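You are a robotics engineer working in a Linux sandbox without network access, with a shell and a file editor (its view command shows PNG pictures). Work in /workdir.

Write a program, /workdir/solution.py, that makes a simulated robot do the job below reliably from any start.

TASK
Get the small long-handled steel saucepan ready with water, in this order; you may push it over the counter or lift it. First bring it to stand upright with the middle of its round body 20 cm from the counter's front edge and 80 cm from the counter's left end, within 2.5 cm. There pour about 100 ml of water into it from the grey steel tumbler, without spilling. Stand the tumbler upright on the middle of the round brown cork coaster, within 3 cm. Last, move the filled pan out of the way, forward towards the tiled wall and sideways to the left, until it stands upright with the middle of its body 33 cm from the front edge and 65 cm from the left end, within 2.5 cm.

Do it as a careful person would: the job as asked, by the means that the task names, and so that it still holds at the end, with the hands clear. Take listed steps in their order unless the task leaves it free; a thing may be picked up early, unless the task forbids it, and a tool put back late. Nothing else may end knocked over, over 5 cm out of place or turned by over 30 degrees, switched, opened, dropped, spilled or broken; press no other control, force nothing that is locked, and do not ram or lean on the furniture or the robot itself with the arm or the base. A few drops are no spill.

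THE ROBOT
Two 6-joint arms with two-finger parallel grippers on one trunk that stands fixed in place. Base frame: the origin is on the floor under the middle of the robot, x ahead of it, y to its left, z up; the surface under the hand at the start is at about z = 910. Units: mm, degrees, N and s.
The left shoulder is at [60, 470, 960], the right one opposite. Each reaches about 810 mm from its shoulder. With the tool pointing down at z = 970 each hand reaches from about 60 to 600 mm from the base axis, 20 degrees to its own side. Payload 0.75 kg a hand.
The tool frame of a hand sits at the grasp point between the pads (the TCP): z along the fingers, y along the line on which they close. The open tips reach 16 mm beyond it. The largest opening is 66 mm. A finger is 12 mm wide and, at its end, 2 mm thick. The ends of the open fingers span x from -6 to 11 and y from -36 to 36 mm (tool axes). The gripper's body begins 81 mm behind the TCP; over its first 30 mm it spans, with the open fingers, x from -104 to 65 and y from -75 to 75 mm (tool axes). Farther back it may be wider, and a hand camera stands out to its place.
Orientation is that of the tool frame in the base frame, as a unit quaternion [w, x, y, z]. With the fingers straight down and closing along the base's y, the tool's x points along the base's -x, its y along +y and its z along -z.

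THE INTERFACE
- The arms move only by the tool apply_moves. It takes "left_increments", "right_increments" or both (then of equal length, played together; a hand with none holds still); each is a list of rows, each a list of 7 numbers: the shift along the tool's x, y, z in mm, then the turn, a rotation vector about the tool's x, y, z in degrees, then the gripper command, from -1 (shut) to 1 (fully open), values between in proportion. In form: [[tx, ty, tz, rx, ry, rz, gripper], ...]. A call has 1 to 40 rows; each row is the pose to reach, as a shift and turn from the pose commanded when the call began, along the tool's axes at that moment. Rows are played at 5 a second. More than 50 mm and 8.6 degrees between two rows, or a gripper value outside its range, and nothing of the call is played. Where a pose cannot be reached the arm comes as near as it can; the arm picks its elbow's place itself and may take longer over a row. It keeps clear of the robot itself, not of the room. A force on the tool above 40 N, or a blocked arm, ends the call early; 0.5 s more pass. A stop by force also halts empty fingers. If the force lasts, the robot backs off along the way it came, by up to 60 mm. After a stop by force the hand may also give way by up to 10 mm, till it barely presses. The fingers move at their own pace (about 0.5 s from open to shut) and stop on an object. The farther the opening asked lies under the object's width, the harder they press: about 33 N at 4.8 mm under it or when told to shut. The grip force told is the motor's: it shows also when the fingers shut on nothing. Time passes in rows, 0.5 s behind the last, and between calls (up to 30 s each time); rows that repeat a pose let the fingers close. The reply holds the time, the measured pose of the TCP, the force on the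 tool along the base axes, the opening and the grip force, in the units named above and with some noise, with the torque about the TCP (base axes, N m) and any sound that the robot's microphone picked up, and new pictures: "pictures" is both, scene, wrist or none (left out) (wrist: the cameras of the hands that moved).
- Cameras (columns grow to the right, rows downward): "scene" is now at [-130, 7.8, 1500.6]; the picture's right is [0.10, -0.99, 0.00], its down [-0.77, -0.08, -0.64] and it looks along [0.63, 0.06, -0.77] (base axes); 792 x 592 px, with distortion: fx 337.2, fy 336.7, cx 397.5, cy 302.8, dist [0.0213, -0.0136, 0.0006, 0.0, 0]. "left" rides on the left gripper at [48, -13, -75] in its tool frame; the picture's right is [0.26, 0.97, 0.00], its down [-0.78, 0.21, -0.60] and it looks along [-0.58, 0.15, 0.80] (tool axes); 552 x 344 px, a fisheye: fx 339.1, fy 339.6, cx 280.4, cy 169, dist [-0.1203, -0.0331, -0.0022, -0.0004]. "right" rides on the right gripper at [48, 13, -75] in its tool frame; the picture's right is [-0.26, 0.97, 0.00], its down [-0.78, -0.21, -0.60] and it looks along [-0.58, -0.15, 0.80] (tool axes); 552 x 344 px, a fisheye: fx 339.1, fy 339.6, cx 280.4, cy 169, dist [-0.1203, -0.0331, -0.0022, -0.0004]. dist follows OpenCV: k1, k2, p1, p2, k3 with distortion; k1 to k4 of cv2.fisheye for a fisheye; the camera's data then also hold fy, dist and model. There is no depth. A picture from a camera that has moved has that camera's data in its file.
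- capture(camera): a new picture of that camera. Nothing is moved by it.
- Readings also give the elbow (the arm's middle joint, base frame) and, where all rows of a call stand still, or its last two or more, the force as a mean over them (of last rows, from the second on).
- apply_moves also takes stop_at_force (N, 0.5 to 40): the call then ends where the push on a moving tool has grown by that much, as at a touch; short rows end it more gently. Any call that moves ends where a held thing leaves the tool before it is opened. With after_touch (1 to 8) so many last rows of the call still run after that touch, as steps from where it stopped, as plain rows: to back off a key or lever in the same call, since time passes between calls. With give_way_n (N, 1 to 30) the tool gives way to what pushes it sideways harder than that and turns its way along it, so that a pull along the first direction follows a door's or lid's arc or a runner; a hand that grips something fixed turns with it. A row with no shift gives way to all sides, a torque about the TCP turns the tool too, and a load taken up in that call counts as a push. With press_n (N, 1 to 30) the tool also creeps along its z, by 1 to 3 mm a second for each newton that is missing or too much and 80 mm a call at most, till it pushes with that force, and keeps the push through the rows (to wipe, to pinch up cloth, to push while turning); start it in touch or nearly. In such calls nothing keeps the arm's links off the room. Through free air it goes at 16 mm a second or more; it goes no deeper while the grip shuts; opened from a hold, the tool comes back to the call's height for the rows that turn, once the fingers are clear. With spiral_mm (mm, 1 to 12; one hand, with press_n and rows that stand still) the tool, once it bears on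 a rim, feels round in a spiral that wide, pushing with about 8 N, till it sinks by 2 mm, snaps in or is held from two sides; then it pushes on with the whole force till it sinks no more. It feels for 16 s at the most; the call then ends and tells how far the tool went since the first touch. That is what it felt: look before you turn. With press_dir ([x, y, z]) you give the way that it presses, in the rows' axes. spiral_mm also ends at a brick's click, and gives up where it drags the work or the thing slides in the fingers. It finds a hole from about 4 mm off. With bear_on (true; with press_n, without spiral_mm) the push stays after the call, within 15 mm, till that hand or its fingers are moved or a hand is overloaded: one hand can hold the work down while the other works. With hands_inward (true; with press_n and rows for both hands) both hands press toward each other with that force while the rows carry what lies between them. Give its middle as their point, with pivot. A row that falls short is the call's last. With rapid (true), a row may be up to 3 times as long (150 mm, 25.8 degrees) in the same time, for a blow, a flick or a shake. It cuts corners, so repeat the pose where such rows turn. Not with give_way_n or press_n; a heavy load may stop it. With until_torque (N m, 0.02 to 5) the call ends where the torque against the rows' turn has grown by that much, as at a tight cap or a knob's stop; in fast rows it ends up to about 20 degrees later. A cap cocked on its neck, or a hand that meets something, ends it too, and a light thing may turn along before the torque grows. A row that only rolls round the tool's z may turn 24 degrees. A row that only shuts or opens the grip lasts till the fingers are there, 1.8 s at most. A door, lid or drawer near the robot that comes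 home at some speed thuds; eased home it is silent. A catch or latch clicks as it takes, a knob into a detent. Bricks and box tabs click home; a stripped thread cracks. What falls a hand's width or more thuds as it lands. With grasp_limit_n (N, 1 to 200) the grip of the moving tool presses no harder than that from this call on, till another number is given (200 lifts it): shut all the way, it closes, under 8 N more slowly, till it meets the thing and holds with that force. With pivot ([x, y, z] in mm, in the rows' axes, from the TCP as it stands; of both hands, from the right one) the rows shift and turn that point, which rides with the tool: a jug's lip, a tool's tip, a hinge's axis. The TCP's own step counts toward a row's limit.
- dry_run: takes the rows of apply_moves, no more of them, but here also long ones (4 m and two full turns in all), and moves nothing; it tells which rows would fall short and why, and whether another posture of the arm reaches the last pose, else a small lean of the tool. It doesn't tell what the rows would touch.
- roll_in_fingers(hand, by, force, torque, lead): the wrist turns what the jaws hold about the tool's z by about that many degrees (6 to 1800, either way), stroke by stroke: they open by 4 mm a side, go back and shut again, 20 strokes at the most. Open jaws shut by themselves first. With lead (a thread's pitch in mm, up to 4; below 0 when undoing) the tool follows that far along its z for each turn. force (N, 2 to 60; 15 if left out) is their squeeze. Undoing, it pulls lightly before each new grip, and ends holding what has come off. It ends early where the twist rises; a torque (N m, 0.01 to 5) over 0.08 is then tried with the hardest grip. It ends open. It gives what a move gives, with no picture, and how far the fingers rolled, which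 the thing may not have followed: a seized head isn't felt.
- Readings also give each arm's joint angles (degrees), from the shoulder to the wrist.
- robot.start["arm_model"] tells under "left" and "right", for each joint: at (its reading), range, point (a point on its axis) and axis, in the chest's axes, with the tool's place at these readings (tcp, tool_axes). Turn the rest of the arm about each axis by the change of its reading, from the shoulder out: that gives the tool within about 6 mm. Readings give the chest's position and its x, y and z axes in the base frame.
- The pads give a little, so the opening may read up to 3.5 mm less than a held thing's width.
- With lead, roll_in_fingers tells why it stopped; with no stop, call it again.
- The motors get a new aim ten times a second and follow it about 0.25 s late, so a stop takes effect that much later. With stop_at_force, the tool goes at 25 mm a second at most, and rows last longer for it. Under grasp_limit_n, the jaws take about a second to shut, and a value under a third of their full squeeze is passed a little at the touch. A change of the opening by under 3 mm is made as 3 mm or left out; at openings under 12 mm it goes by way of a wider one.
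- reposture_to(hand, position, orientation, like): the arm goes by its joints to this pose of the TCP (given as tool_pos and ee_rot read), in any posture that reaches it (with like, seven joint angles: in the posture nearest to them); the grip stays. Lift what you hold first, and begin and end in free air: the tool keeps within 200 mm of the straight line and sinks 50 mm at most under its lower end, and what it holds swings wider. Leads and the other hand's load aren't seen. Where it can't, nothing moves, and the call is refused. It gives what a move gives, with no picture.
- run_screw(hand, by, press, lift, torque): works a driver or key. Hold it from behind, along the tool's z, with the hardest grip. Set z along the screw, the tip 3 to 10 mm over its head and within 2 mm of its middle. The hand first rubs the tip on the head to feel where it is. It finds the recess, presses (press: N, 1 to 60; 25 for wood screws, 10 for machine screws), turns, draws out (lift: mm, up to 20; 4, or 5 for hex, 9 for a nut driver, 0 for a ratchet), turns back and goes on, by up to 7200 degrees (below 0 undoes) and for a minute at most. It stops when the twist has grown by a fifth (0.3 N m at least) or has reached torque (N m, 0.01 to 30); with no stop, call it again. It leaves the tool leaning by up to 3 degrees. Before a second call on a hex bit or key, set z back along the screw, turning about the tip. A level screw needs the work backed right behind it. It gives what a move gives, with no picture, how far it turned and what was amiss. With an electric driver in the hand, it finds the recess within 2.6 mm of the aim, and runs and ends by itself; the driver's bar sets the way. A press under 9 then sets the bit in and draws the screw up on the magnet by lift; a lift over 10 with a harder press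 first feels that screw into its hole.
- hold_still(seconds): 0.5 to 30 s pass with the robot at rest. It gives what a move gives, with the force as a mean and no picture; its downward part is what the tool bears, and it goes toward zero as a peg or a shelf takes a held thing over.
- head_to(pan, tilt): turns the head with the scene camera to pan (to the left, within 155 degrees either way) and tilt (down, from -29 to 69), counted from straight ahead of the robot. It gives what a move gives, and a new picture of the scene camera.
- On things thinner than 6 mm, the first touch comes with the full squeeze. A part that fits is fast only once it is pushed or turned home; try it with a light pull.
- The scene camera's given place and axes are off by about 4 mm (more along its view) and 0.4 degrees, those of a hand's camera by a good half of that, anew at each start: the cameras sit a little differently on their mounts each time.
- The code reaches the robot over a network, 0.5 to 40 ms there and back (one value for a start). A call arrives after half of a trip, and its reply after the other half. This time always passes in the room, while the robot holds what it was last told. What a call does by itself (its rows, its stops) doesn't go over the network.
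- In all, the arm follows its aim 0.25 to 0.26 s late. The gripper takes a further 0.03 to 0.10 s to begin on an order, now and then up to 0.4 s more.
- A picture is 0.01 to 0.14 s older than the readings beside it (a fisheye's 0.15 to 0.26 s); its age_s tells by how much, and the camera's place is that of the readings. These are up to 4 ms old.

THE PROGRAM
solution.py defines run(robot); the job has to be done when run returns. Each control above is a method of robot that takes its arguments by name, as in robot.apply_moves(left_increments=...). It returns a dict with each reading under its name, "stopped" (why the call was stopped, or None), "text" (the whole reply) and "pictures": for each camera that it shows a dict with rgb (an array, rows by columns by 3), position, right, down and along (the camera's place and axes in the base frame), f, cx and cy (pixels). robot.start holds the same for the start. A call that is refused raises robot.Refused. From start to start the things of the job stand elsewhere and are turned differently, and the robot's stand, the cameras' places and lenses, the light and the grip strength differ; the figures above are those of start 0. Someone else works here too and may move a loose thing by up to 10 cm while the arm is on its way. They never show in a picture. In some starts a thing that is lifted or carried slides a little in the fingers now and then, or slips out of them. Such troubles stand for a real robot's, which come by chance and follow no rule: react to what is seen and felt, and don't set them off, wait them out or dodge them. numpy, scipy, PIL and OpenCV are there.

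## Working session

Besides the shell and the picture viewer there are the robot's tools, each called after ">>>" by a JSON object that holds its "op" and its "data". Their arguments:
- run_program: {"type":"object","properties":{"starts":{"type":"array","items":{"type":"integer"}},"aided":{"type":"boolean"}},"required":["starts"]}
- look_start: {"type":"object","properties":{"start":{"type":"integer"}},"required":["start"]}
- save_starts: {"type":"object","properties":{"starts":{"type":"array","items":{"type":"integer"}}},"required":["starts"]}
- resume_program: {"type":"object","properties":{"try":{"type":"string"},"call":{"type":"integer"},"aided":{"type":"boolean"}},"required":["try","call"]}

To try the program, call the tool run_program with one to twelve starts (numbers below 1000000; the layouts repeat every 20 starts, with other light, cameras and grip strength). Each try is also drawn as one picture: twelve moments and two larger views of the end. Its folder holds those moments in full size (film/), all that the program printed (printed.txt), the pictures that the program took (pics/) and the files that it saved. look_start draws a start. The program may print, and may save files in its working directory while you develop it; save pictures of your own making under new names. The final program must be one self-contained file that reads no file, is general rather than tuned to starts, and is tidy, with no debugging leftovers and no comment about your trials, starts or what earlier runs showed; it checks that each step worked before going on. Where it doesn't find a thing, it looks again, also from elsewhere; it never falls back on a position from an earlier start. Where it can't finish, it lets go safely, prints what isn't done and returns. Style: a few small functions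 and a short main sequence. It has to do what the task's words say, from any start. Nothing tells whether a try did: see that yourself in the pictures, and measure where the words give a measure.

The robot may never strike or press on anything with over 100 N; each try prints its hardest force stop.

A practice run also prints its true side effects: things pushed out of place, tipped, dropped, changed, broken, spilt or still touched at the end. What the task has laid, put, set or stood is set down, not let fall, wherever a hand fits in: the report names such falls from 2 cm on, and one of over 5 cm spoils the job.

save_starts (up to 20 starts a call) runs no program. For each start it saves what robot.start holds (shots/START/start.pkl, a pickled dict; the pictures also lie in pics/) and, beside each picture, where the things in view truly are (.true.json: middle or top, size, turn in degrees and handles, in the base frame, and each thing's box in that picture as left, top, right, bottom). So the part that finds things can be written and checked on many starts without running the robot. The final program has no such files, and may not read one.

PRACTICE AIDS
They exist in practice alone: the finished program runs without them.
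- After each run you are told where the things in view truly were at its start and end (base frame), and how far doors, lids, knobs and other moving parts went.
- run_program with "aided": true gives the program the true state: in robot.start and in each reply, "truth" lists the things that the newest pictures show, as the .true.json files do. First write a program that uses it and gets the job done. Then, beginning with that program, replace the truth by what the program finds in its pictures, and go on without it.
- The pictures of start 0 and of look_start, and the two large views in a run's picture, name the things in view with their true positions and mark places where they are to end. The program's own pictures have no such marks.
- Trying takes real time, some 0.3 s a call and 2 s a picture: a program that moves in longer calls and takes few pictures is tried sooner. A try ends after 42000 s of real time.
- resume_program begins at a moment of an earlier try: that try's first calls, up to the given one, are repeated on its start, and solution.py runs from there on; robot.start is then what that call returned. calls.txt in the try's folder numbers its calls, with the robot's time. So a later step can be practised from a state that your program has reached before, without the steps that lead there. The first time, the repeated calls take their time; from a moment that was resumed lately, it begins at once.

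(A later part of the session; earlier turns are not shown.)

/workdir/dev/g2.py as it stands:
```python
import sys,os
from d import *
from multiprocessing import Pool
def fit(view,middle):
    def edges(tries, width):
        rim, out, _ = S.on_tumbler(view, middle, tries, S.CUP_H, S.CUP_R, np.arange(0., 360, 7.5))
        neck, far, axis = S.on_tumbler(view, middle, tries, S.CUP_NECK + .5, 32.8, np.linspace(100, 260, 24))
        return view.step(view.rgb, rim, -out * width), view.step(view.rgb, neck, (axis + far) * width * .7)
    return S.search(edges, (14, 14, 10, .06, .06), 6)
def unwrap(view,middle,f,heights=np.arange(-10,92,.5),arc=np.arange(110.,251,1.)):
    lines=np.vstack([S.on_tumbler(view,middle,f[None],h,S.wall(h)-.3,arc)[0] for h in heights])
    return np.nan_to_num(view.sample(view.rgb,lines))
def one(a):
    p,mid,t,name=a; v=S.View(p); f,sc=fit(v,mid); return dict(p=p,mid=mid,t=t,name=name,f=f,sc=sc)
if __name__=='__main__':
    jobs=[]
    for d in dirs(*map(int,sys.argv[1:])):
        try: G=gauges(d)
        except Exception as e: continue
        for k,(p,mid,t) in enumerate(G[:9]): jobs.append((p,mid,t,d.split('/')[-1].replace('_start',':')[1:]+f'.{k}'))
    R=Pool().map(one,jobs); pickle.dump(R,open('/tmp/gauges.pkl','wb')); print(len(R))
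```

```bash
cd /workdir/dev; cat sol.py
```

```text
"""Bring the saucepan to its place, pour 100 ml into it, stand the tumbler on the coaster, move the pan aside.

The head's camera finds the things. The right hand holds the tumbler. The left hand slides the pan by its handle,
and its camera reads the water's level in the tumbler.
Units: mm, degrees, ml. A place is a point on the counter top, in the base frame.
"""
import cv2
import numpy as np
from scipy.spatial.transform import Rotation

POUR_AT, END_AT = (200., 800.), (330., 650.)    # the pan's places, from the front edge and from the left end
SPARE_AT = 130., 1080.                          # a place for the tumbler if the job can't be finished
AMOUNT = 100.

TOP, SLAB, BEVEL = 910., 36., 5.                # the counter
PAN_R, PAN_H = 69.5, 70.                        # the pan's rim
CUP_R, CUP_H, CUP_NECK = 37., 92.5, 87.         # the tumbler's rim, and the height at which its lip flares out
MAT_R, MAT_H = 50., 6.                          # the coaster

HANDLE_OUT, HANDLE_H, HANDLE_PITCH = 140., 71., 65.     # where and how the handle is held
CUP_GRIP, CUP_PITCH, POUR_PITCH = 40., 28., 15.         # where and how the tumbler is held
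CARRY_H = 185.
WAIT_AT, GAUGE_AT = np.array([440., -470., TOP]), np.array([235., 165., TOP])   # where the tumbler is held up
LOOKS = (10, 42), (28, 48), (-8, 50)            # the head's pan and tilt
HAND = 200.                                     # from the wrist to the TCP
UP = np.array([0., 0., 1.])


class Trouble(Exception):
    """A step has to be begun again."""


# ---------------------------------------------------------------- geometry

def heading(angle):
    a = np.radians(angle)
    return np.stack([np.cos(a), np.sin(a), 0 * a], -1)


def unit(v):
    return v / np.linalg.norm(v, axis=-1, keepdims=True)


def apart(a, b):
    return np.linalg.norm((a - b)[:2])


def around(place):
    """The area in which to look for a thing that was at this place."""
    return place + [[-130, -130, 0], [130, 130, 0]]


def grid(xs, ys, z):
    return np.stack(np.meshgrid(xs, ys, [z], indexing="ij"), -1)[:, :, 0]


def aim(azimuth, pitch, roll=0.):
    """The tool's orientation; the pitch counts down from level."""
    return Rotation.from_euler("ZYZ", [azimuth, 90 + pitch, roll], degrees=True)


def wall(height):
    """The tumbler's radius."""
    return 27.1 + .069 * height


def volume(level, tilt=0.):
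    """The water in the tumbler when it reaches this level on the side that the tumbler is tilted to."""
    height, across = np.meshgrid(np.arange(2.1, CUP_NECK, .2), np.arange(-.99, 1, .02))
    radius = wall(height) - .3
    wet = height - level < np.tan(np.radians(tilt)) * (across * radius - wall(level) + .3)
    return np.sum(wet * 2 * radius ** 2 * np.sqrt(1 - across ** 2)) * .2 * .02 / 1000


def tilt_that_keeps(amount):
    tilts = np.arange(88., 29, -2)
    return np.interp(amount, [volume(CUP_NECK, tilt) for tilt in tilts], tilts)


# ---------------------------------------------------------------- pictures

class View:
    """A picture with its camera."""

    def __init__(self, picture, mount=np.eye(3)):
        self.rgb = np.asarray(picture["rgb"], np.float32)
        self.brown = self.rgb[..., 0] - self.rgb[..., 2]
        self.light = np.log((self.rgb.mean(2) - 2 * (self.brown - 40).clip(0)).clip(30 * (self.brown > 40)) + 12)
        self.eye = np.array(picture["position"], float)
        self.axes = mount @ [picture["right"], picture["down"], picture["along"]]
        self.matrix = np.array([[picture["f"], 0, picture["cx"]], [0, picture["fy"], picture["cy"]], [0, 0, 1.]])
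        self.dist = np.array(picture["dist"], float)
        self.fisheye = picture["model"] == "fisheye"

    def pixels(self, points):
        x, y, z = np.moveaxis((points - self.eye) @ self.axes.T, -1, 0)
        k = self.dist
        if self.fisheye:
            r = np.hypot(x, y) + 1e-9
            t = np.minimum(np.arctan2(r, z), 1.25)
            s = t * np.polyval([*k[::-1], 1], t * t) / r
            u, v = x * s, y * s
        else:
            x, y = x / np.maximum(z, 1), y / np.maximum(z, 1)
            r2 = np.minimum(x * x + y * y, 3)
            s = np.polyval([k[4], k[1], k[0], 1], r2)
            u = x * s + 2 * k[2] * x * y + k[3] * (r2 + 2 * x * x)
            v = y * s + 2 * k[3] * x * y + k[2] * (r2 + 2 * y * y)
        return np.stack([u, v, np.ones_like(u)], -1) @ self.matrix[:2].T

    def sample(self, image, points):
        """The image's values at a table of points; NaN outside the picture."""
        at = self.pixels(points).astype(np.float32)
        return cv2.remap(image, at, None, cv2.INTER_LINEAR, borderValue=(np.nan,) * 3)

    def step(self, image, points, across):
        return np.nan_to_num(self.sample(image, points + across) - self.sample(image, points - across))

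    def mount_error(self):
        """The turn of the scene camera that makes the room's straight lines run along the base axes."""
        ends = cv2.createLineSegmentDetector().detect(self.rgb.mean(2).astype(np.uint8))[0].reshape(-1, 2, 2)
        length = np.linalg.norm(ends[:, 0] - ends[:, 1], axis=1)
        ends, length = ends[length > 15], length[length > 15]
        flat = cv2.undistortPoints(ends.reshape(-1, 1, 2), self.matrix, self.dist).reshape(-1, 2, 2)
        rays = unit(np.dstack([flat, np.ones((len(flat), 2))]) @ self.axes)
        normal, lever = unit(np.cross(rays[:, 0], rays[:, 1])), np.sqrt(1.01 - rays.mean(1) ** 2)
        turn, each = Rotation.identity(), np.arange(len(ends))
        for width in (.02, .015, .01, .007, .005, .005, .005):
            turned = turn.apply(normal)
            axis = (np.abs(turned) / lever).argmin(1)
            miss = (turned / lever)[each, axis]
            slope = np.cross(turned, np.eye(3)[axis]) / lever[each, axis, None]
            weighted = slope.T * length ** 1.5 / (1 + (miss / width) ** 2) ** 2
            turn = Rotation.from_rotvec(-np.linalg.solve(weighted @ slope + 100 * np.eye(3), weighted @ miss)) * turn
        return turn.apply(self.axes) @ self.axes.T


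def peak(values, score, reach):
    """The middle of a score's highest peak, and its height."""
    best = score.argmax()
    weight = (score - score[best] / 2).clip(0) * (np.abs(values - values[best]) <= reach)
    return values @ weight / (weight.sum() + 1e-9), score[best]


# The spot_ and sight_ functions give what they find and its clarity, which is over 1 where it can be trusted.

def spot_corner(view):
    """The counter's front left corner: its front stands out against the wood, its end against the wall."""
    xs, ys = np.arange(150., 600), np.arange(450., 1250, 1.5)
    brown = np.log((view.rgb[..., 0] + 25) / (view.rgb[..., 2] + 25))
    steps = view.step(brown, grid(xs, np.arange(-400., 500, 5), TOP - SLAB), 3 * heading(180))
    front, clear_front = peak(xs, steps.clip(-.3, .3).mean(1) / .3, 6)
    steps = view.step(view.light, grid(front + np.arange(30, 720, 5), ys, TOP), 4.5 * heading(90))
    left, clear_left = peak(ys, steps.clip(-.4, .4).mean(0) / .4, 9)
    return np.array([front, left + BEVEL, TOP]), min(clear_front, clear_left) / .3


def ring_scores(view, image, radii, cap, xs, ys, z):
    """For each middle on a grid: how much higher the image is, all round, at a pair's first radius than its second."""
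    cell = xs[1] - xs[0]
    pad = int(np.max(radii) / cell) + 2
    flat = view.sample(image, grid(*(a[0] + cell * np.arange(-pad, len(a) + pad) for a in (xs, ys)), z))

    def at(offset):
        i, j = np.rint(offset[:2] / cell).astype(int) + pad
        return flat[i:i + len(xs), j:j + len(ys)]

    ways = heading(np.arange(0, 360, 7.5))
    return np.min([sum(np.nan_to_num(at(way * high) - at(way * low)).clip(-cap, cap) for way in ways)
                   for high, low in radii], 0) / (cap * len(ways))


def spot_round(view, area, image, height, radii, cap, least):
    (x0, y0, z), (x1, y1, _) = area
    xs, ys = np.arange(x0, x1, 2.), np.arange(y0, y1, 2.)
    score = ring_scores(view, image, radii, cap, xs, ys, z + height)
    i, j = np.unravel_index(score.argmax(), score.shape)
    xs, ys = xs[i] + np.arange(-8, 8.1, .5), ys[j] + np.arange(-8, 8.1, .5)
    fine = ring_scores(view, image, radii, 3 * cap, xs, ys, z + height)
    weight = (fine - .8 * fine.max()).clip(0) + 1e-9
    return np.tensordot(weight, grid(xs, ys, z), 2) / weight.sum(), score.max() / least


def spot_pan(view, area):
    """A bright bowl on the dark counter."""
    return spot_round(view, area, view.light, PAN_H, [(PAN_R - 3, PAN_R + 4), (PAN_R - 25, PAN_R + 15)], .5, .48)


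def spot_tumbler(view, area):
    """A bright ring with a dark inside."""
    return spot_round(view, area, view.light, CUP_H, [(CUP_R - 2, CUP_R + 4.5), (CUP_R - 2, CUP_R - 10.5)], .4, .43)


def spot_coaster(view, area):
    """A brown disc."""
    return spot_round(view, area, view.brown, -MAT_H / 2, [(MAT_R - 6, MAT_R + 6)], 30, .48)


def spot_handle(view, pan):
    """The way that the pan's dark handle points: it begins with a bright ferrule and ends with a hole."""
    ways, light = np.arange(360.), cv2.GaussianBlur(view.light, (0, 0), .7)

    def at(outs, across, height):
        along = heading(ways)[:, None] * np.reshape(outs, (-1, 1))
        return view.sample(light, pan + along + heading(ways + 90)[:, None] * across + height * UP)

    beside = at([98, 104, 110], -5, 64), at([80, 84, 88], 17, 54), at([80, 84, 88], -17, 54)
    ferrule = np.nan_to_num(at([76, 80, 84], 0, 54).mean(1) - np.mean(beside, 2).max(0))
    outs = np.arange(200., 214, 2)
    beside = [at(outs + x, y, 99) for x, y, _ in 8 * heading(np.arange(0, 360, 60))]
    hole = np.nan_to_num(np.min(beside, 0) - at(outs, 0, 99)).max(1)
    ferrule = np.max([np.roll(ferrule, shift) for shift in range(-4, 5)], 0)
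    return peak(ways, np.sqrt(ferrule.clip(0, .5) * hole.clip(0)) / .25, 3)


def search(edges, spread, wide):
    """Cross-entropy search about zero for the sharpest steps, which edges(tries, width) gives at ever less width."""
    def score(tries, width):
        steps = np.hstack(edges(tries, width)).mean(2)
        return np.mean(steps / (np.abs(steps) + 12), 1)

    random = np.random.default_rng(0)
    mean, scatter = np.zeros(len(spread)), np.diag(np.square(spread))
    for width in np.geomspace(wide, .7, 30):
        tries = random.multivariate_normal(mean, scatter, 500)
        best = tries[score(tries, width).argsort()[-40:]]
        scatter = (scatter + (best - mean).T @ (best - mean) / len(best)) / 2
        mean = best.mean(0)
    return mean, score(mean[None], .7)[0]


def on_tumbler(view, middle, tries, height, radius, angle):
    """For each try (a shift of the tumbler's middle at the grip's height, and a lean): points on it, the outward
    directions there, and its axis. Angles count from the camera's side."""
    middle = middle + tries[:, None, :3]
    axis = unit(np.c_[tries[:, 3:], np.ones(len(tries))])[:, None]
    side = unit(np.cross(axis, view.eye - middle))
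    out = heading(angle)[:, :1] * np.cross(side, axis) + heading(angle)[:, 1:2] * side
    return middle + axis * np.reshape(height - CUP_GRIP, (-1, 1)) + out * np.reshape(radius, (-1, 1)), out, axis


def sight_outline(view, middle):
    """The tumbler's middle, seen from the side: by its flanks, its foot and the dark band under its lip."""
    heights, arc = np.tile(np.linspace(6, 82, 24), 2), np.linspace(-60, 60, 12)
    graze = np.degrees(np.arccos(wall(heights) / max(apart(view.eye, middle), 50))) * np.repeat([1, -1], 24)

    def edges(tries, width):
        points, out, axis = on_tumbler(view, middle, tries, heights, wall(heights) + .3, graze)
        steps = [np.abs(view.step(view.rgb, points, out * width))]
        for height, radius, lighter in ((1.2, 24.5, -1), (CUP_NECK, 32.5, -1), (CUP_H, CUP_R, 1)):
            points = on_tumbler(view, middle, tries, height, radius, arc)[0]
            steps.append(view.step(view.rgb, points, axis * lighter * width))
        return steps

    fit, score = search(edges, (12, 12, 8, .04, .04), 4)
    return middle + fit[:3], score / .45


def sight_level(view, middle, highest):
    """The water's level, seen from above: the bright lip gives the pose, and the far wall is lighter under water."""
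    def edges(tries, width):
        rim, out, _ = on_tumbler(view, middle, tries, CUP_H, CUP_R, np.arange(0., 360, 7.5))
        neck, far, axis = on_tumbler(view, middle, tries, CUP_NECK + .5, 32.8, np.linspace(100, 260, 24))
        return view.step(view.rgb, rim, -out * width), view.step(view.rgb, neck, (axis + far) * width * .7)

    fit, score = search(edges, (14, 14, 10, .06, .06), 6)
    heights, arc = np.arange(3., highest + 2, .25), np.arange(160., 206, 1.5)
    lines = np.vstack([on_tumbler(view, middle, fit[None], h, wall(h) - .3, arc)[0] for h in heights])
    dark = np.percentile(np.nan_to_num(view.sample(view.rgb, lines)).mean(2), 25, axis=1) + 1
    level, contrast = peak(heights[8:-8], (dark[:-16] - dark[16:]) / np.median(dark[:36]), 3)
    return level, min(score / .58, contrast / .13)


# ---------------------------------------------------------------- the arms

class Arm:
    """One arm. Every move starts from the newest reading, so what the soft joints sag is made up."""

    def __init__(self, robot, reading, side, shoulder_y):
        self.robot, self.reading, self.side = robot, reading, side
        self.shoulder = np.array([60., shoulder_y, 960.])
        self.grip = 1.

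    @property
    def place(self):
        return np.array(self.reading[self.side + "_tool_pos"], float)

    @property
    def turn(self):
        return Rotation.from_quat(np.roll(self.reading[self.side + "_ee_rot"], -1))

    @property
    def holding(self):
        return self.grip < 0 and self.reading[self.side + "_opening"] > 12

    def azimuth(self, point, bend=0.):
        """The tool's heading at a point, with the wrist bent sideways by about that much."""
        x, y, _ = point - self.shoulder
        return np.degrees(np.arctan2(y, x)) + bend * (1 - .9 * HAND / np.hypot(x, y))

    def view(self):
        return View(self.robot.capture(camera=self.side)["pictures"][self.side])

    def glide(self, place, turn, seconds):
        """One smooth, straight move; tells whether the arm got through it."""
        back = self.turn.inv()
        whole = np.r_[back.apply(place - self.place), (back * turn).as_rotvec(degrees=True)]
        shares = (1 - np.cos(np.linspace(0, np.pi, min(int(5 * seconds) + 2, 40))[1:])) / 2
        rows = [[*(share * whole).tolist(), self.grip] for share in [*shares, 1.]]
        reply = self.robot.apply_moves(**{self.side + "_increments": rows})
        self.reading.update(reply)
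        if self.grip < 0 and not self.holding:
            raise Trouble(f"the {self.side} hand holds nothing")
        return not reply["stopped"] and not any("out of reach" in key for key in reply)

    def move(self, place, turn=None, speed=100., within=30.):
        """Go there, and again while the reading isn't within so many mm."""
        turn = self.turn if turn is None else turn
        for _ in range(4):
            swing = (self.turn.inv() * turn).magnitude()
            through = self.glide(place, turn, max(np.linalg.norm(place - self.place) / speed, swing / .4, .4))
            miss = np.linalg.norm(self.place - place)
            if through and miss < within:
                return
        if miss > max(within, 15):
            raise Trouble(f"the {self.side} hand can't get to {place.round()}")

    def fingers(self, grip):
        self.grip = grip
        self.glide(self.place, self.turn, .8)

    def take(self, width):
        self.fingers(-1.)
        if abs(self.reading[self.side + "_opening"] - width) > 7:
            self.fingers(1.)
            raise Trouble(f"the {self.side} hand has a wrong grip")

    def touch_down(self, expected):
        """Sink in small steps until the hand stops following near the expected height, then ease the push."""
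        heights = [np.inf, np.inf, self.place[2]]
        while heights[-3] - heights[-1] > 3.5 or heights[-1] > expected + 14:
            if len(heights) > 17:
                raise Trouble(f"the {self.side} hand doesn't feel the counter where it should be")
            self.glide(self.place - 5 * UP, self.turn, 0.)
            heights.append(self.place[2])
        self.glide(self.place + 7 * UP, self.turn, 0.)

    def park(self):
        """Open, back away from what is near, and go out of the head camera's way."""
        home = self.shoulder + [200, 0, 210]
        if self.grip < 1:
            self.fingers(1.)
        if self.place[2] < TOP + 140:
            self.move(self.place - self.turn.apply(100 * UP) + 10 * UP, speed=50)
        if np.linalg.norm(self.place - home) > 30:
            self.move(home, aim(0, 90), speed=150)


# ---------------------------------------------------------------- the job

class Job:
    """Each step tells whether it finds its aim reached; if not, it works towards it."""

    def __init__(self, robot):
        self.robot, self.reading = robot, dict(robot.start)
        self.left, self.right = Arm(robot, self.reading, "left", 470.), Arm(robot, self.reading, "right", -470.)
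        self.mount = np.eye(3)
        self.corner = self.worktop = self.cup_area = None
        self.hold = None                        # from the tumbler's place, as seen, to the TCP, as read
        self.levels = []                        # of the water in the tumbler

    def achieve(self, step):
        for _ in range(8):
            try:
                self.clear_view()
                if step():
                    return True
            except (Trouble, self.robot.Refused) as why:
                print("Trouble:", why)
        return False

    def clear_view(self):
        self.left.park()
        if self.right.holding:
            self.carry(WAIT_AT)
        else:
            self.right.park()

    def look(self, pan, tilt):
        self.reading.update(self.robot.head_to(pan=pan, tilt=tilt))
        return View(self.reading["pictures"]["scene"], self.mount)

    def find(self, spot, *where):
        for look in LOOKS:
            found, clarity = spot(self.look(*look), *where)
            if clarity > 1:
                return found
        raise Trouble(f"can't see the {spot.__name__[5:]}")

    def confirm(self, spot, place):
        if apart(self.find(spot, around(place)), place) > 15:
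            raise Trouble(f"the {spot.__name__[5:]} has moved")

    def measured(self, from_front, from_left):
        return self.corner + [from_front, -from_left, 0]

    def survey(self):
        self.mount = self.look(*LOOKS[0]).mount_error() @ self.mount
        self.corner = self.find(spot_corner)
        self.worktop = self.cup_area = np.array([self.measured(30, 1400), self.measured(420, 330)])
        return True

    # The pan

    def take_handle(self, pan):
        way = self.find(spot_handle, pan)
        place, turn = pan + HANDLE_OUT * heading(way) + HANDLE_H * UP, aim(way + 180, HANDLE_PITCH)
        for back, within in ((115, 30), (55, 6), (28, 6)):
            self.left.move(place - turn.apply(back * UP), turn, speed=130, within=within)
            self.confirm(spot_pan, pan)
        self.left.move(place, turn, speed=60, within=4)
        self.left.take(27)
        return way

    def slide_pan(self, measures):
        """Slide the pan to a place, turning its handle towards the shoulder."""
        arm, goal = self.left, self.measured(*measures)
        pan = self.find(spot_pan, self.worktop)
        if apart(pan, goal) < 11:
            return True
        swing = (arm.azimuth(goal) - self.take_handle(pan)) % 360 - 180
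        height = arm.place[2] + 1
        for _ in range(3):
            pan = self.find(spot_pan, around(pan))
            if apart(pan, goal) < 5:
                break
            lever, facing = arm.place - pan, arm.turn
            for share in np.linspace(0, 1, int(max(apart(goal, pan) / 50, abs(swing) / 15)) + 2)[1:]:
                spin = Rotation.from_euler("z", share * swing, degrees=True)
                place = pan + share * (goal - pan) + spin.apply(lever)
                arm.move(np.r_[place[:2], height], spin * facing, speed=40, within=30 if share < 1 else 5)
            pan, swing = goal, 0.
        return False

    # The tumbler

    def upright(self, place, height, short=0., bend=None):
        """The right hand's pose for the upright tumbler over a place, or so much short of it."""
        bend = np.interp(apart(place, self.right.shoulder), [650, 740], [20, 4]) if bend is None else bend
        way = self.right.azimuth(place, bend)
        return place + height * UP - short * heading(way), aim(way, CUP_PITCH)

    def take_tumbler(self):
        arm = self.right
        place = self.find(spot_tumbler, self.cup_area)
        for height, within in ((CARRY_H, 30), (CUP_GRIP + 12, 6)):
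            arm.move(*self.upright(place, height, 80), within=within)
            self.confirm(spot_tumbler, place)
        middle, turn = self.upright(place, CUP_GRIP)
        ahead = unit(turn.apply(UP) * [1, 1, 0])
        for stops in ((60, 36), (0,)):
            middle, clarity = sight_outline(arm.view(), middle)
            if clarity < 1:
                raise Trouble("the tumbler isn't in front of the hand")
            for short in stops:
                arm.move(middle - short * ahead, turn, speed=40)
        arm.take(2 * wall(CUP_GRIP))
        self.hold = arm.place - place

    def carry(self, place, bend=None):
        """Raise the tumbler clear of the pan and its handle, then take it over a place."""
        arm = self.right
        if arm.place[2] < TOP + CARRY_H - 12:
            arm.move(np.r_[arm.place[:2], TOP + CARRY_H], speed=60, within=10)
        arm.move(*self.upright(place, CARRY_H, bend=bend), within=10)

    def set_down(self, place):
        self.right.move(*self.upright(place + self.hold, 25), speed=50, within=5)
        self.right.touch_down((place + self.hold)[2])
        self.cup_area = around(place)
        self.right.park()

    def gauge(self):
        """Show the tumbler to the left hand's camera; gives the water in it."""
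        self.carry(GAUGE_AT, bend=0.)
        middle = self.right.place
        for aside, above in ((0, 164), (12, 150), (-12, 170)):
            way = self.left.azimuth(middle) + aside
            self.left.move(middle + above * UP - 60 * heading(way), aim(way, 84), speed=150, within=8)
            self.robot.hold_still(seconds=1)
            level, clarity = sight_level(self.left.view(), middle, self.levels[-1] + 3 if self.levels else 80)
            if clarity > 1:
                self.levels.append(level)
                return volume(level)
        raise Trouble("can't see the water in the tumbler")

    def tip(self, pan, tilt):
        """Roll the tumbler to a tilt with its lip over the pan, and back; gives the tilt that was read."""
        arm, pitches = self.right, np.radians([CUP_PITCH, POUR_PITCH])
        way = arm.azimuth(pan, -24)

        def pose(lean, height):
            roll = np.arccos((np.cos(np.radians(lean)) - np.sin(pitches).prod()) / np.cos(pitches).prod())
            place = pan + 8 * heading(way) - 72 * heading(way + 90) + height * UP
            return place, aim(way, POUR_PITCH, -np.degrees(roll))

        arm.move(*pose(20, CARRY_H))
        arm.move(*pose(20, 165), within=6)
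        self.confirm(spot_pan, pan)
        arm.glide(*pose(tilt, 145), 6.)
        self.robot.hold_still(seconds=1.5)
        axis = (arm.turn * aim(0, CUP_PITCH).inv()).apply(UP)
        arm.move(*pose(20, CARRY_H), within=12)
        return np.degrees(np.arccos(axis[2]))

    # The steps

    def bring_pan(self):
        """The tumbler is taken up first, as it may stand in the pan's way."""
        if not self.right.holding:
            self.take_tumbler()
            return False
        return self.slide_pan(POUR_AT)

    def pour(self):
        """Pour most of the water by the tumbler's shape, then the rest by what that tilt has really kept."""
        if not self.bring_pan():
            return False
        pan = self.find(spot_pan, self.worktop)
        kept, lag = self.gauge(), 6.
        full = volume(self.levels[0])
        for share in (.85, .98, .98, .98):
            if full - kept > .93 * AMOUNT:
                return True
            tilt = self.tip(pan, tilt_that_keeps(full - share * AMOUNT - lag))
            kept = self.gauge()
            lag = kept - volume(CUP_NECK, tilt)
        return False

    def stand_tumbler(self):
        mat = self.find(spot_coaster, self.worktop + [[0, 0, MAT_H], [140, 0, MAT_H]])
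        if self.right.holding:
            for height, short in ((CARRY_H, 110), (110, 30)):
                self.right.move(*self.upright(mat, height, short))
                self.confirm(spot_coaster, mat)
            self.set_down(mat)
        elif apart(self.find(spot_tumbler, self.cup_area), mat) < 20:
            return True
        else:
            self.take_tumbler()
        return False

    def move_pan_aside(self):
        return self.slide_pan(END_AT) and self.stand_tumbler()

    def let_go(self):
        if self.right.holding:
            self.carry(self.measured(*SPARE_AT))
            self.set_down(self.measured(*SPARE_AT))
        return True


def run(robot):
    job = Job(robot)
    steps = [job.survey, job.bring_pan, job.pour, job.stand_tumbler, job.move_pan_aside]
    while steps and job.achieve(steps[0]):
        steps.pop(0)
    if steps:
        job.achieve(job.let_go)
        print("Not done:", ", ".join(step.__name__.replace("_", " ") for step in steps))
    else:
        print(f"Done, with {volume(job.levels[0]) - volume(job.levels[-1]):.0f} ml in the pan.")
```

```bash
cd /workdir/dev; cat v3.py; echo ------; cat seat.py; echo ------; cat wrap.py; echo ------; cat wrap2.py; echo -----; cat g7.py; ls; ls ..
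```

```text
import cv2, numpy as np
from sol import *
def search(score, starts, spread, blur):
    """Cross-entropy search from each start, with ever less blur; gives the best try and its score."""
    random, ends = np.random.default_rng(0), []
    for mean in starts:
        scatter = np.diag(np.square(spread))
        for width in np.geomspace(blur, 1, 20):
            tries = random.multivariate_normal(mean, scatter, 1500 if width == blur else 400)
            best = tries[score(tries, width).argsort()[-30:]]
            scatter = (scatter + (best - mean).T @ (best - mean) / len(best)) / 2
            mean = best.mean(0)
        ends.append(mean)
    scores = score(np.array(ends), 1)
    return ends[scores.argmax()], scores.max()

class Tumblers:
    def __init__(self, tries, eye):
        self.middle, self.axis = tries[:, None, :3], unit(np.c_[tries[:, 3:], np.ones(len(tries))])[:, None]
        self.side = unit(np.cross(self.axis, eye - self.middle))
        self.near = np.cross(self.side, self.axis)
        up, out = (np.sum((eye - self.middle) * way, -1) for way in (self.axis, self.near))
        self.flank = np.degrees(np.arccos((wall(CUP_GRIP + up) / out).clip(-1, 1)))
    def at(self, height, radius, angle):
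        way = heading(angle) * np.reshape(radius, (-1, 1))
        return self.middle + self.axis * np.reshape(height - CUP_GRIP, (-1, 1)) + self.near * way[..., :1] + self.side * way[..., 1:2]

def curves(view,tries):
    cup=Tumblers(tries,view.eye); hs=np.linspace(3,86,28); arc=np.linspace(-60,60,16)
    return [cup.at(hs,wall(hs)+.3,cup.flank),cup.at(hs,wall(hs)+.3,-cup.flank),cup.at(1.2,25.5,arc),cup.at(CUP_H,CUP_R,arc)]

def outline(view, starts, spread, blur=5, base=.3, lat=.02):
    g=np.log(view.rgb+25); hp=cv2.GaussianBlur(g,(0,0),1.)-cv2.GaussianBlur(g,(0,0),2.5)
    gx,gy=(np.abs(cv2.Sobel(hp,-1,*o)).mean(2) for o in((1,0),(0,1)))
    c=3*np.median(gx); M=np.dstack([gx-.7*gy,gy-.7*gx]).clip(0); M=M/(M+c)
    def score(tries,sig):
        m=cv2.GaussianBlur(M,(0,0),sig); tot=0; L=0
        for P,k in zip(curves(view,tries),(0,0,1,1)):
            px=view.pixels(P); ln=np.linalg.norm(np.gradient(px,axis=1),axis=2)
            s=cv2.remap(m,px.astype(np.float32),None,cv2.INTER_LINEAR,borderValue=(np.nan,)*2)[...,k]
            tot=tot+np.nan_to_num((s-base*(1-.05*sig))*ln).sum(1)
        return tot/700-.002*np.sum(((tries-np.mean(starts,0))/spread)[:,[1,4]]**2,1)
    return search(score,starts,spread,blur)

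def soft(steps, knee):
    steps = steps.mean(-1)
    return np.mean(steps / (np.abs(steps) + knee), -1)

def rim_score(view, cup, width):
    round_, far = np.arange(0., 360, 7.5), np.linspace(100, 260, 24)
    rim = cup.at(CUP_H, CUP_R, round_); out = rim - cup.at(CUP_H, CUP_R - 1, round_)
    neck = cup.at(CUP_NECK + .5, 32.8, far); up = cup.at(CUP_NECK + 1.2, 33.5, far) - neck
    return soft(np.hstack([view.step(view.rgb, rim, -out * width * .7), view.step(view.rgb, neck, up * width * .7)]), 12)

def about_rim(t):
    t = t.copy(); t[:, :3] -= (CUP_H - CUP_GRIP) * unit(np.c_[t[:, 3:5], np.ones(len(t))]); return t

def rim(view, middle):
    top = np.r_[middle + (CUP_H - CUP_GRIP) * UP, 0, 0]
    starts = [top + [x, y, 0, 0, 0] for x in (-9, 9) for y in (-9, 9)]
    f, s = search(lambda t, w: rim_score(view, Tumblers(about_rim(t), view.eye), w), starts, [9, 9, 10, .08, .08], 7)
    return about_rim(f[None])[0], s

def level_curves(view, t, hb):
    cup, level, arc = Tumblers(about_rim(t[:, :5]), view.eye), t[:, 5:], np.linspace(160, 215, 16)
    steep = np.abs(np.sum(unit(cup.at(level, wall(level), 180.) - view.eye) * cup.axis, -1))
    raised = (level - hb) * (1 - steep / np.sqrt(1.33 ** 2 - 1 + steep ** 2))
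    return cup, cup.at(level, wall(level) - .3, arc), cup.at(hb + raised, wall(hb) - .3, arc)

def _at(self, height, radius, angle):
    way = heading(np.asarray(angle)) * np.asarray(radius)[..., None]
    return self.middle + self.axis * (np.asarray(height)[..., None] - CUP_GRIP) + self.near * way[..., :1] + self.side * way[..., 1:2]
Tumblers.at = _at

def level(view, f, highest, hb=2., wl=.5):
    t0 = np.r_[f[:3] + (CUP_H - CUP_GRIP) * unit(np.r_[f[3:], 1]), f[3:]]
    light = np.log(view.rgb + 10)
    def parts(t, w):
        cup, water, bottom = level_curves(view, t, hb)
        return rim_score(view, cup, (1 + w) / 2), *(soft(view.step(light, e, -cup.axis * 1.5 * w), .12) for e in (water, bottom))
    def score(t, w):
        a, b, c = parts(t, w); return a + wl * (b + c) / 2
    t, s = search(score, [np.r_[t0, h] for h in np.arange(highest - 3, 6, -8.)], [.3, .3, .5, .02, .02, 3], 2.5)
    return t, [float(x[0]) for x in parts(t[None], 1)], t0
------
import sys
from d import *
from ih import inhands
from scipy.spatial.transform import Rotation as R
from multiprocessing import Pool
def handview(p,r):
    T=R.from_quat(np.roll(r['right_ee_rot'],-1)); F=T*S.aim(0,S.CUP_PITCH).inv(); v=S.View(p)
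    v.eye=F.inv().apply(v.eye-r['right_tool_pos']); v.axes=F.inv().apply(v.axes); return v,F
middle=np.zeros(3)
def parts(view,tries):
    heights, arc = np.tile(np.linspace(4, 84, 24), 2), np.linspace(-60, 60, 12)
    graze = np.degrees(np.arccos(S.wall(heights) / S.apart(view.eye, middle))) * np.repeat([1, -1], 24)
    return heights,graze,arc
def fit(view):
    heights,graze,arc=parts(view,None)
    def edges(tries, width):
        points, out, axis = S.on_tumbler(view, middle, tries, heights, S.wall(heights) + .3, graze)
        steps = [np.abs(view.step(view.rgb, points, out * width))]
        for height, radius in ((1.2, 24.5), (S.CUP_H, S.CUP_R)):
            points = S.on_tumbler(view, middle, tries, height, radius, arc)[0]
            steps.append(np.abs(view.step(view.rgb, points, axis * width)))
        return steps
    return S.search(edges, (8, 1.5, 15, .2, .05), 2.5)
def draw(view,f):
    im=view.rgb.astype(np.uint8).copy(); heights,graze,arc=parts(view,None)
    P=[S.on_tumbler(view,middle,f[None],heights,S.wall(heights)+.3,graze)[0][0]]+[S.on_tumbler(view,middle,f[None],h,r,np.linspace(-80,80,24))[0][0] for h,r in((1.2,24.5),(S.CUP_H,S.CUP_R))]
    for u,v in view.pixels(np.vstack(P)): cv2.circle(im,(int(round(u)),int(round(v))),2,(255,0,0),-1)
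    return im
def one(a):
    name,(i,p,r,t)=a; v,F=handview(p,r); f,sc=fit(v)
    ax=F.apply(S.unit(np.r_[f[3:],1])); tilt=np.degrees(np.arccos(ax[2]))
    rel=F.inv().apply(np.array(t['centre'])-r['right_tool_pos'])
    print(name,i,'op',r['right_opening'],'fit',f[:3],np.degrees(np.arctan(f[3:])),f'sc {sc:.2f} tilt {tilt:.0f} true',t['tilt'],rel.round())
    return label(cv2.resize(draw(v,f),None,fx=.57,fy=.57,interpolation=cv2.INTER_AREA),f'{name} {i} {tilt:.0f}/{t["tilt"]} {sc:.2f}')
if __name__=='__main__':
    J=[(d.split('start')[-1],h) for d in dirs(*map(int,sys.argv[1:])) for h in inhands(d)]
    ims=Pool(2).map(one,J[::2]); sheet(ims,5,g=.6)
------


# ======================= development wrapper =======================
import pickle as _pk, traceback as _tb, builtins as _b, functools as _ft
np.set_printoptions(precision=1, suppress=True, linewidth=250)
_LOG = []; _F = [None]
def note(*a):
    _b.print('   ##', *a, file=_F[0]); _LOG.append(('note', a, {}))
def print(*a):
    _b.print(*a); note('PRINT', *map(str, a))
def _watch(f):
    @_ft.wraps(f)
    def g(*a):
        r = f(*a); note(f.__name__, np.round(r[0], 1), round(float(r[1]), 2)); return r
    return g
for _n in [n for n in globals() if n.startswith(('spot_', 'sight_')) and n != 'spot_round']: globals()[_n] = _watch(globals()[_n])
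def _mark(name):
    f = getattr(Job, name)
    @_ft.wraps(f)
    def g(s, *a, **k):
        note('>' + name, *a); r = f(s, *a, **k)
        if r is not None: note('<' + name, r)
        return r
    setattr(Job, name, g)
for _n in ('take_tumbler', 'take_handle', 'gauge', 'tip', 'set_down', 'slide_pan', 'stand_tumbler'): _mark(_n)
def _tr(r, n):
    for t in r.get('truth', []):
        if t['name'] == n: return t
class _Proxy:
    def __init__(s, robot):
        s._r = robot; s.start = robot.start; s.Refused = robot.Refused; _LOG.append(('start', {}, robot.start))
    def __getattr__(s, name):
        def call(**k):
            r = getattr(s._r, name)(**k); _LOG.append((name, k, r))
            line = f"{len([l for l in _LOG if l[0]!='note'])-1:3d} {name[:5]}"
            for side in ('left', 'right'):
                rows = k.get(side + '_increments')
                if rows or (name == 'hold_still' and side == 'right'):
                    line += f" t={r['time_s']:.0f} {side[0]} n={len(rows or [])} p={np.round(r[side+'_tool_pos']).astype(int).tolist()} q={np.delete(np.round(r[side+'_joint angles']),2).astype(int).tolist()} F={np.linalg.norm(r[side+'_wrist_force']):.0f} op={r[side+'_opening']}".replace(', ', ',')
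            if name == 'capture': line += ' ' + k['camera']
            if 'pictures' in r and r['pictures']:
                for n, l in (('milk pan', 'P'), ('steel tumbler', 'T'), ('coaster', 'M')):
                    t = _tr(r, n)
                    if t:
                        c = np.array(t['centre'])
                        if l == 'P': c = c - 74.5 * heading(t['yaw']) - 3 * heading(t['yaw'] - 90)
                        line += f" {l}={c.round().astype(int).tolist()}".replace(', ', ',') + (f" y{t['yaw']:.0f}" if l == 'P' else '') + (f" t{t['tilt']}" if l != 'M' else '')
            if r.get('stopped'): line += ' STOP ' + r['stopped'][:110]
            for key in r:
                if 'reach' in key or 'short' in key or 'sound' in key or 'heard' in key: line += f' !!{key}: {str(r[key])[:150]}'
            _b.print(line, file=_F[0]); return r
        return call
_run = run
def run(robot):
    _F[0] = open('out.txt', 'w')
    try: _run(_Proxy(robot))
    except Exception: _b.print(_tb.format_exc(), file=_F[0]); _b.print(_tb.format_exc()[-300:])
    finally: _F[0].close(); _pk.dump(_LOG, open('log.pkl', 'wb'))
------

# extra in-hand pictures (development only)
_glide = Arm.glide
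_last = [0, -99]
def _g2(s, *a):
    r = _glide(s, *a)
    if s.side == 'right' and s.holding:
        o, t = s.reading['right_opening'], s.reading['time_s']
        if abs(o - _last[0]) > .25 or t - _last[1] > 25:
            _last[:] = o, t; s.robot.capture(camera='right')
    return r
Arm.glide = _g2
-----
from g2 import *
import v3
HB=float(sys.argv[1])
def old(view,f):
    heights, arc = np.arange(3., 72, .25), np.arange(160., 206, 1.5)
    lines=v3.Tumblers(f[None],view.eye).at(heights[:,None],S.wall(heights)[:,None]-.3,arc)
    dark = np.percentile(np.nan_to_num(view.sample(view.rgb, lines)).mean(2), 25, axis=1) + 1
    return S.peak(heights[8:-8], np.log(dark[:-16] / dark[16:]), 3)
def one(r):
    v=S.View(r['p']); t,p,t0=v3.level(v,r['F'],68,HB); o=old(v,r['F'])
    return f"{r['name']:9s} t{r['t']['tilt']} S{r['S']:.2f} old {o[0]:.1f} ({o[1]:.2f}) new {t[5]:.1f} d {t[5]-o[0]:+.1f} ml {S.volume(t[5]):.0f} parts {p[0]:.2f} {p[1]:.2f} {p[2]:.2f} dlean {np.degrees(t[3:5]-t0[3:5])}",t[5]-o[0],t[5]
if __name__=='__main__':
    R=[r for r in pickle.load(open('/tmp/gauges2.pkl','rb')) if r['t']['tilt']<=9 and r['S']>.68]
    O=Pool(2).map(one,R)
    for o in O: print(o[0])
    d,l=np.array([o[1:] for o in O]).T; print('full',np.median(d[l>45]),'low',np.median(d[l<45]))
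c1.py
c2.py
c3.py
cam.py
d.py
e1.py
e2.py
e3.py
e4.py
e5.py
ev.py
g1.py
g2.py
g3.py
g4.py
g5.py
g6.py
g7.py
h1.py
h2.py
ih.py
ih2.py
inhand.py
inhand2.py
kin.py
layouts.py
lib.py
manh.py
s1.py
seat.py
seat2.py
seat3.py
show.py
sol.py
sol_v1.py
t1.py
t2.py
t3.py
t4.py
t5.py
t6.py
t7.py
t8.py
tt.py
v1.py
v3.py
vis.py
vis2.py
wrap.py
wrap2.py
x1.py
x2.py
dev
pics
runs
shots
solution.py
start0
```

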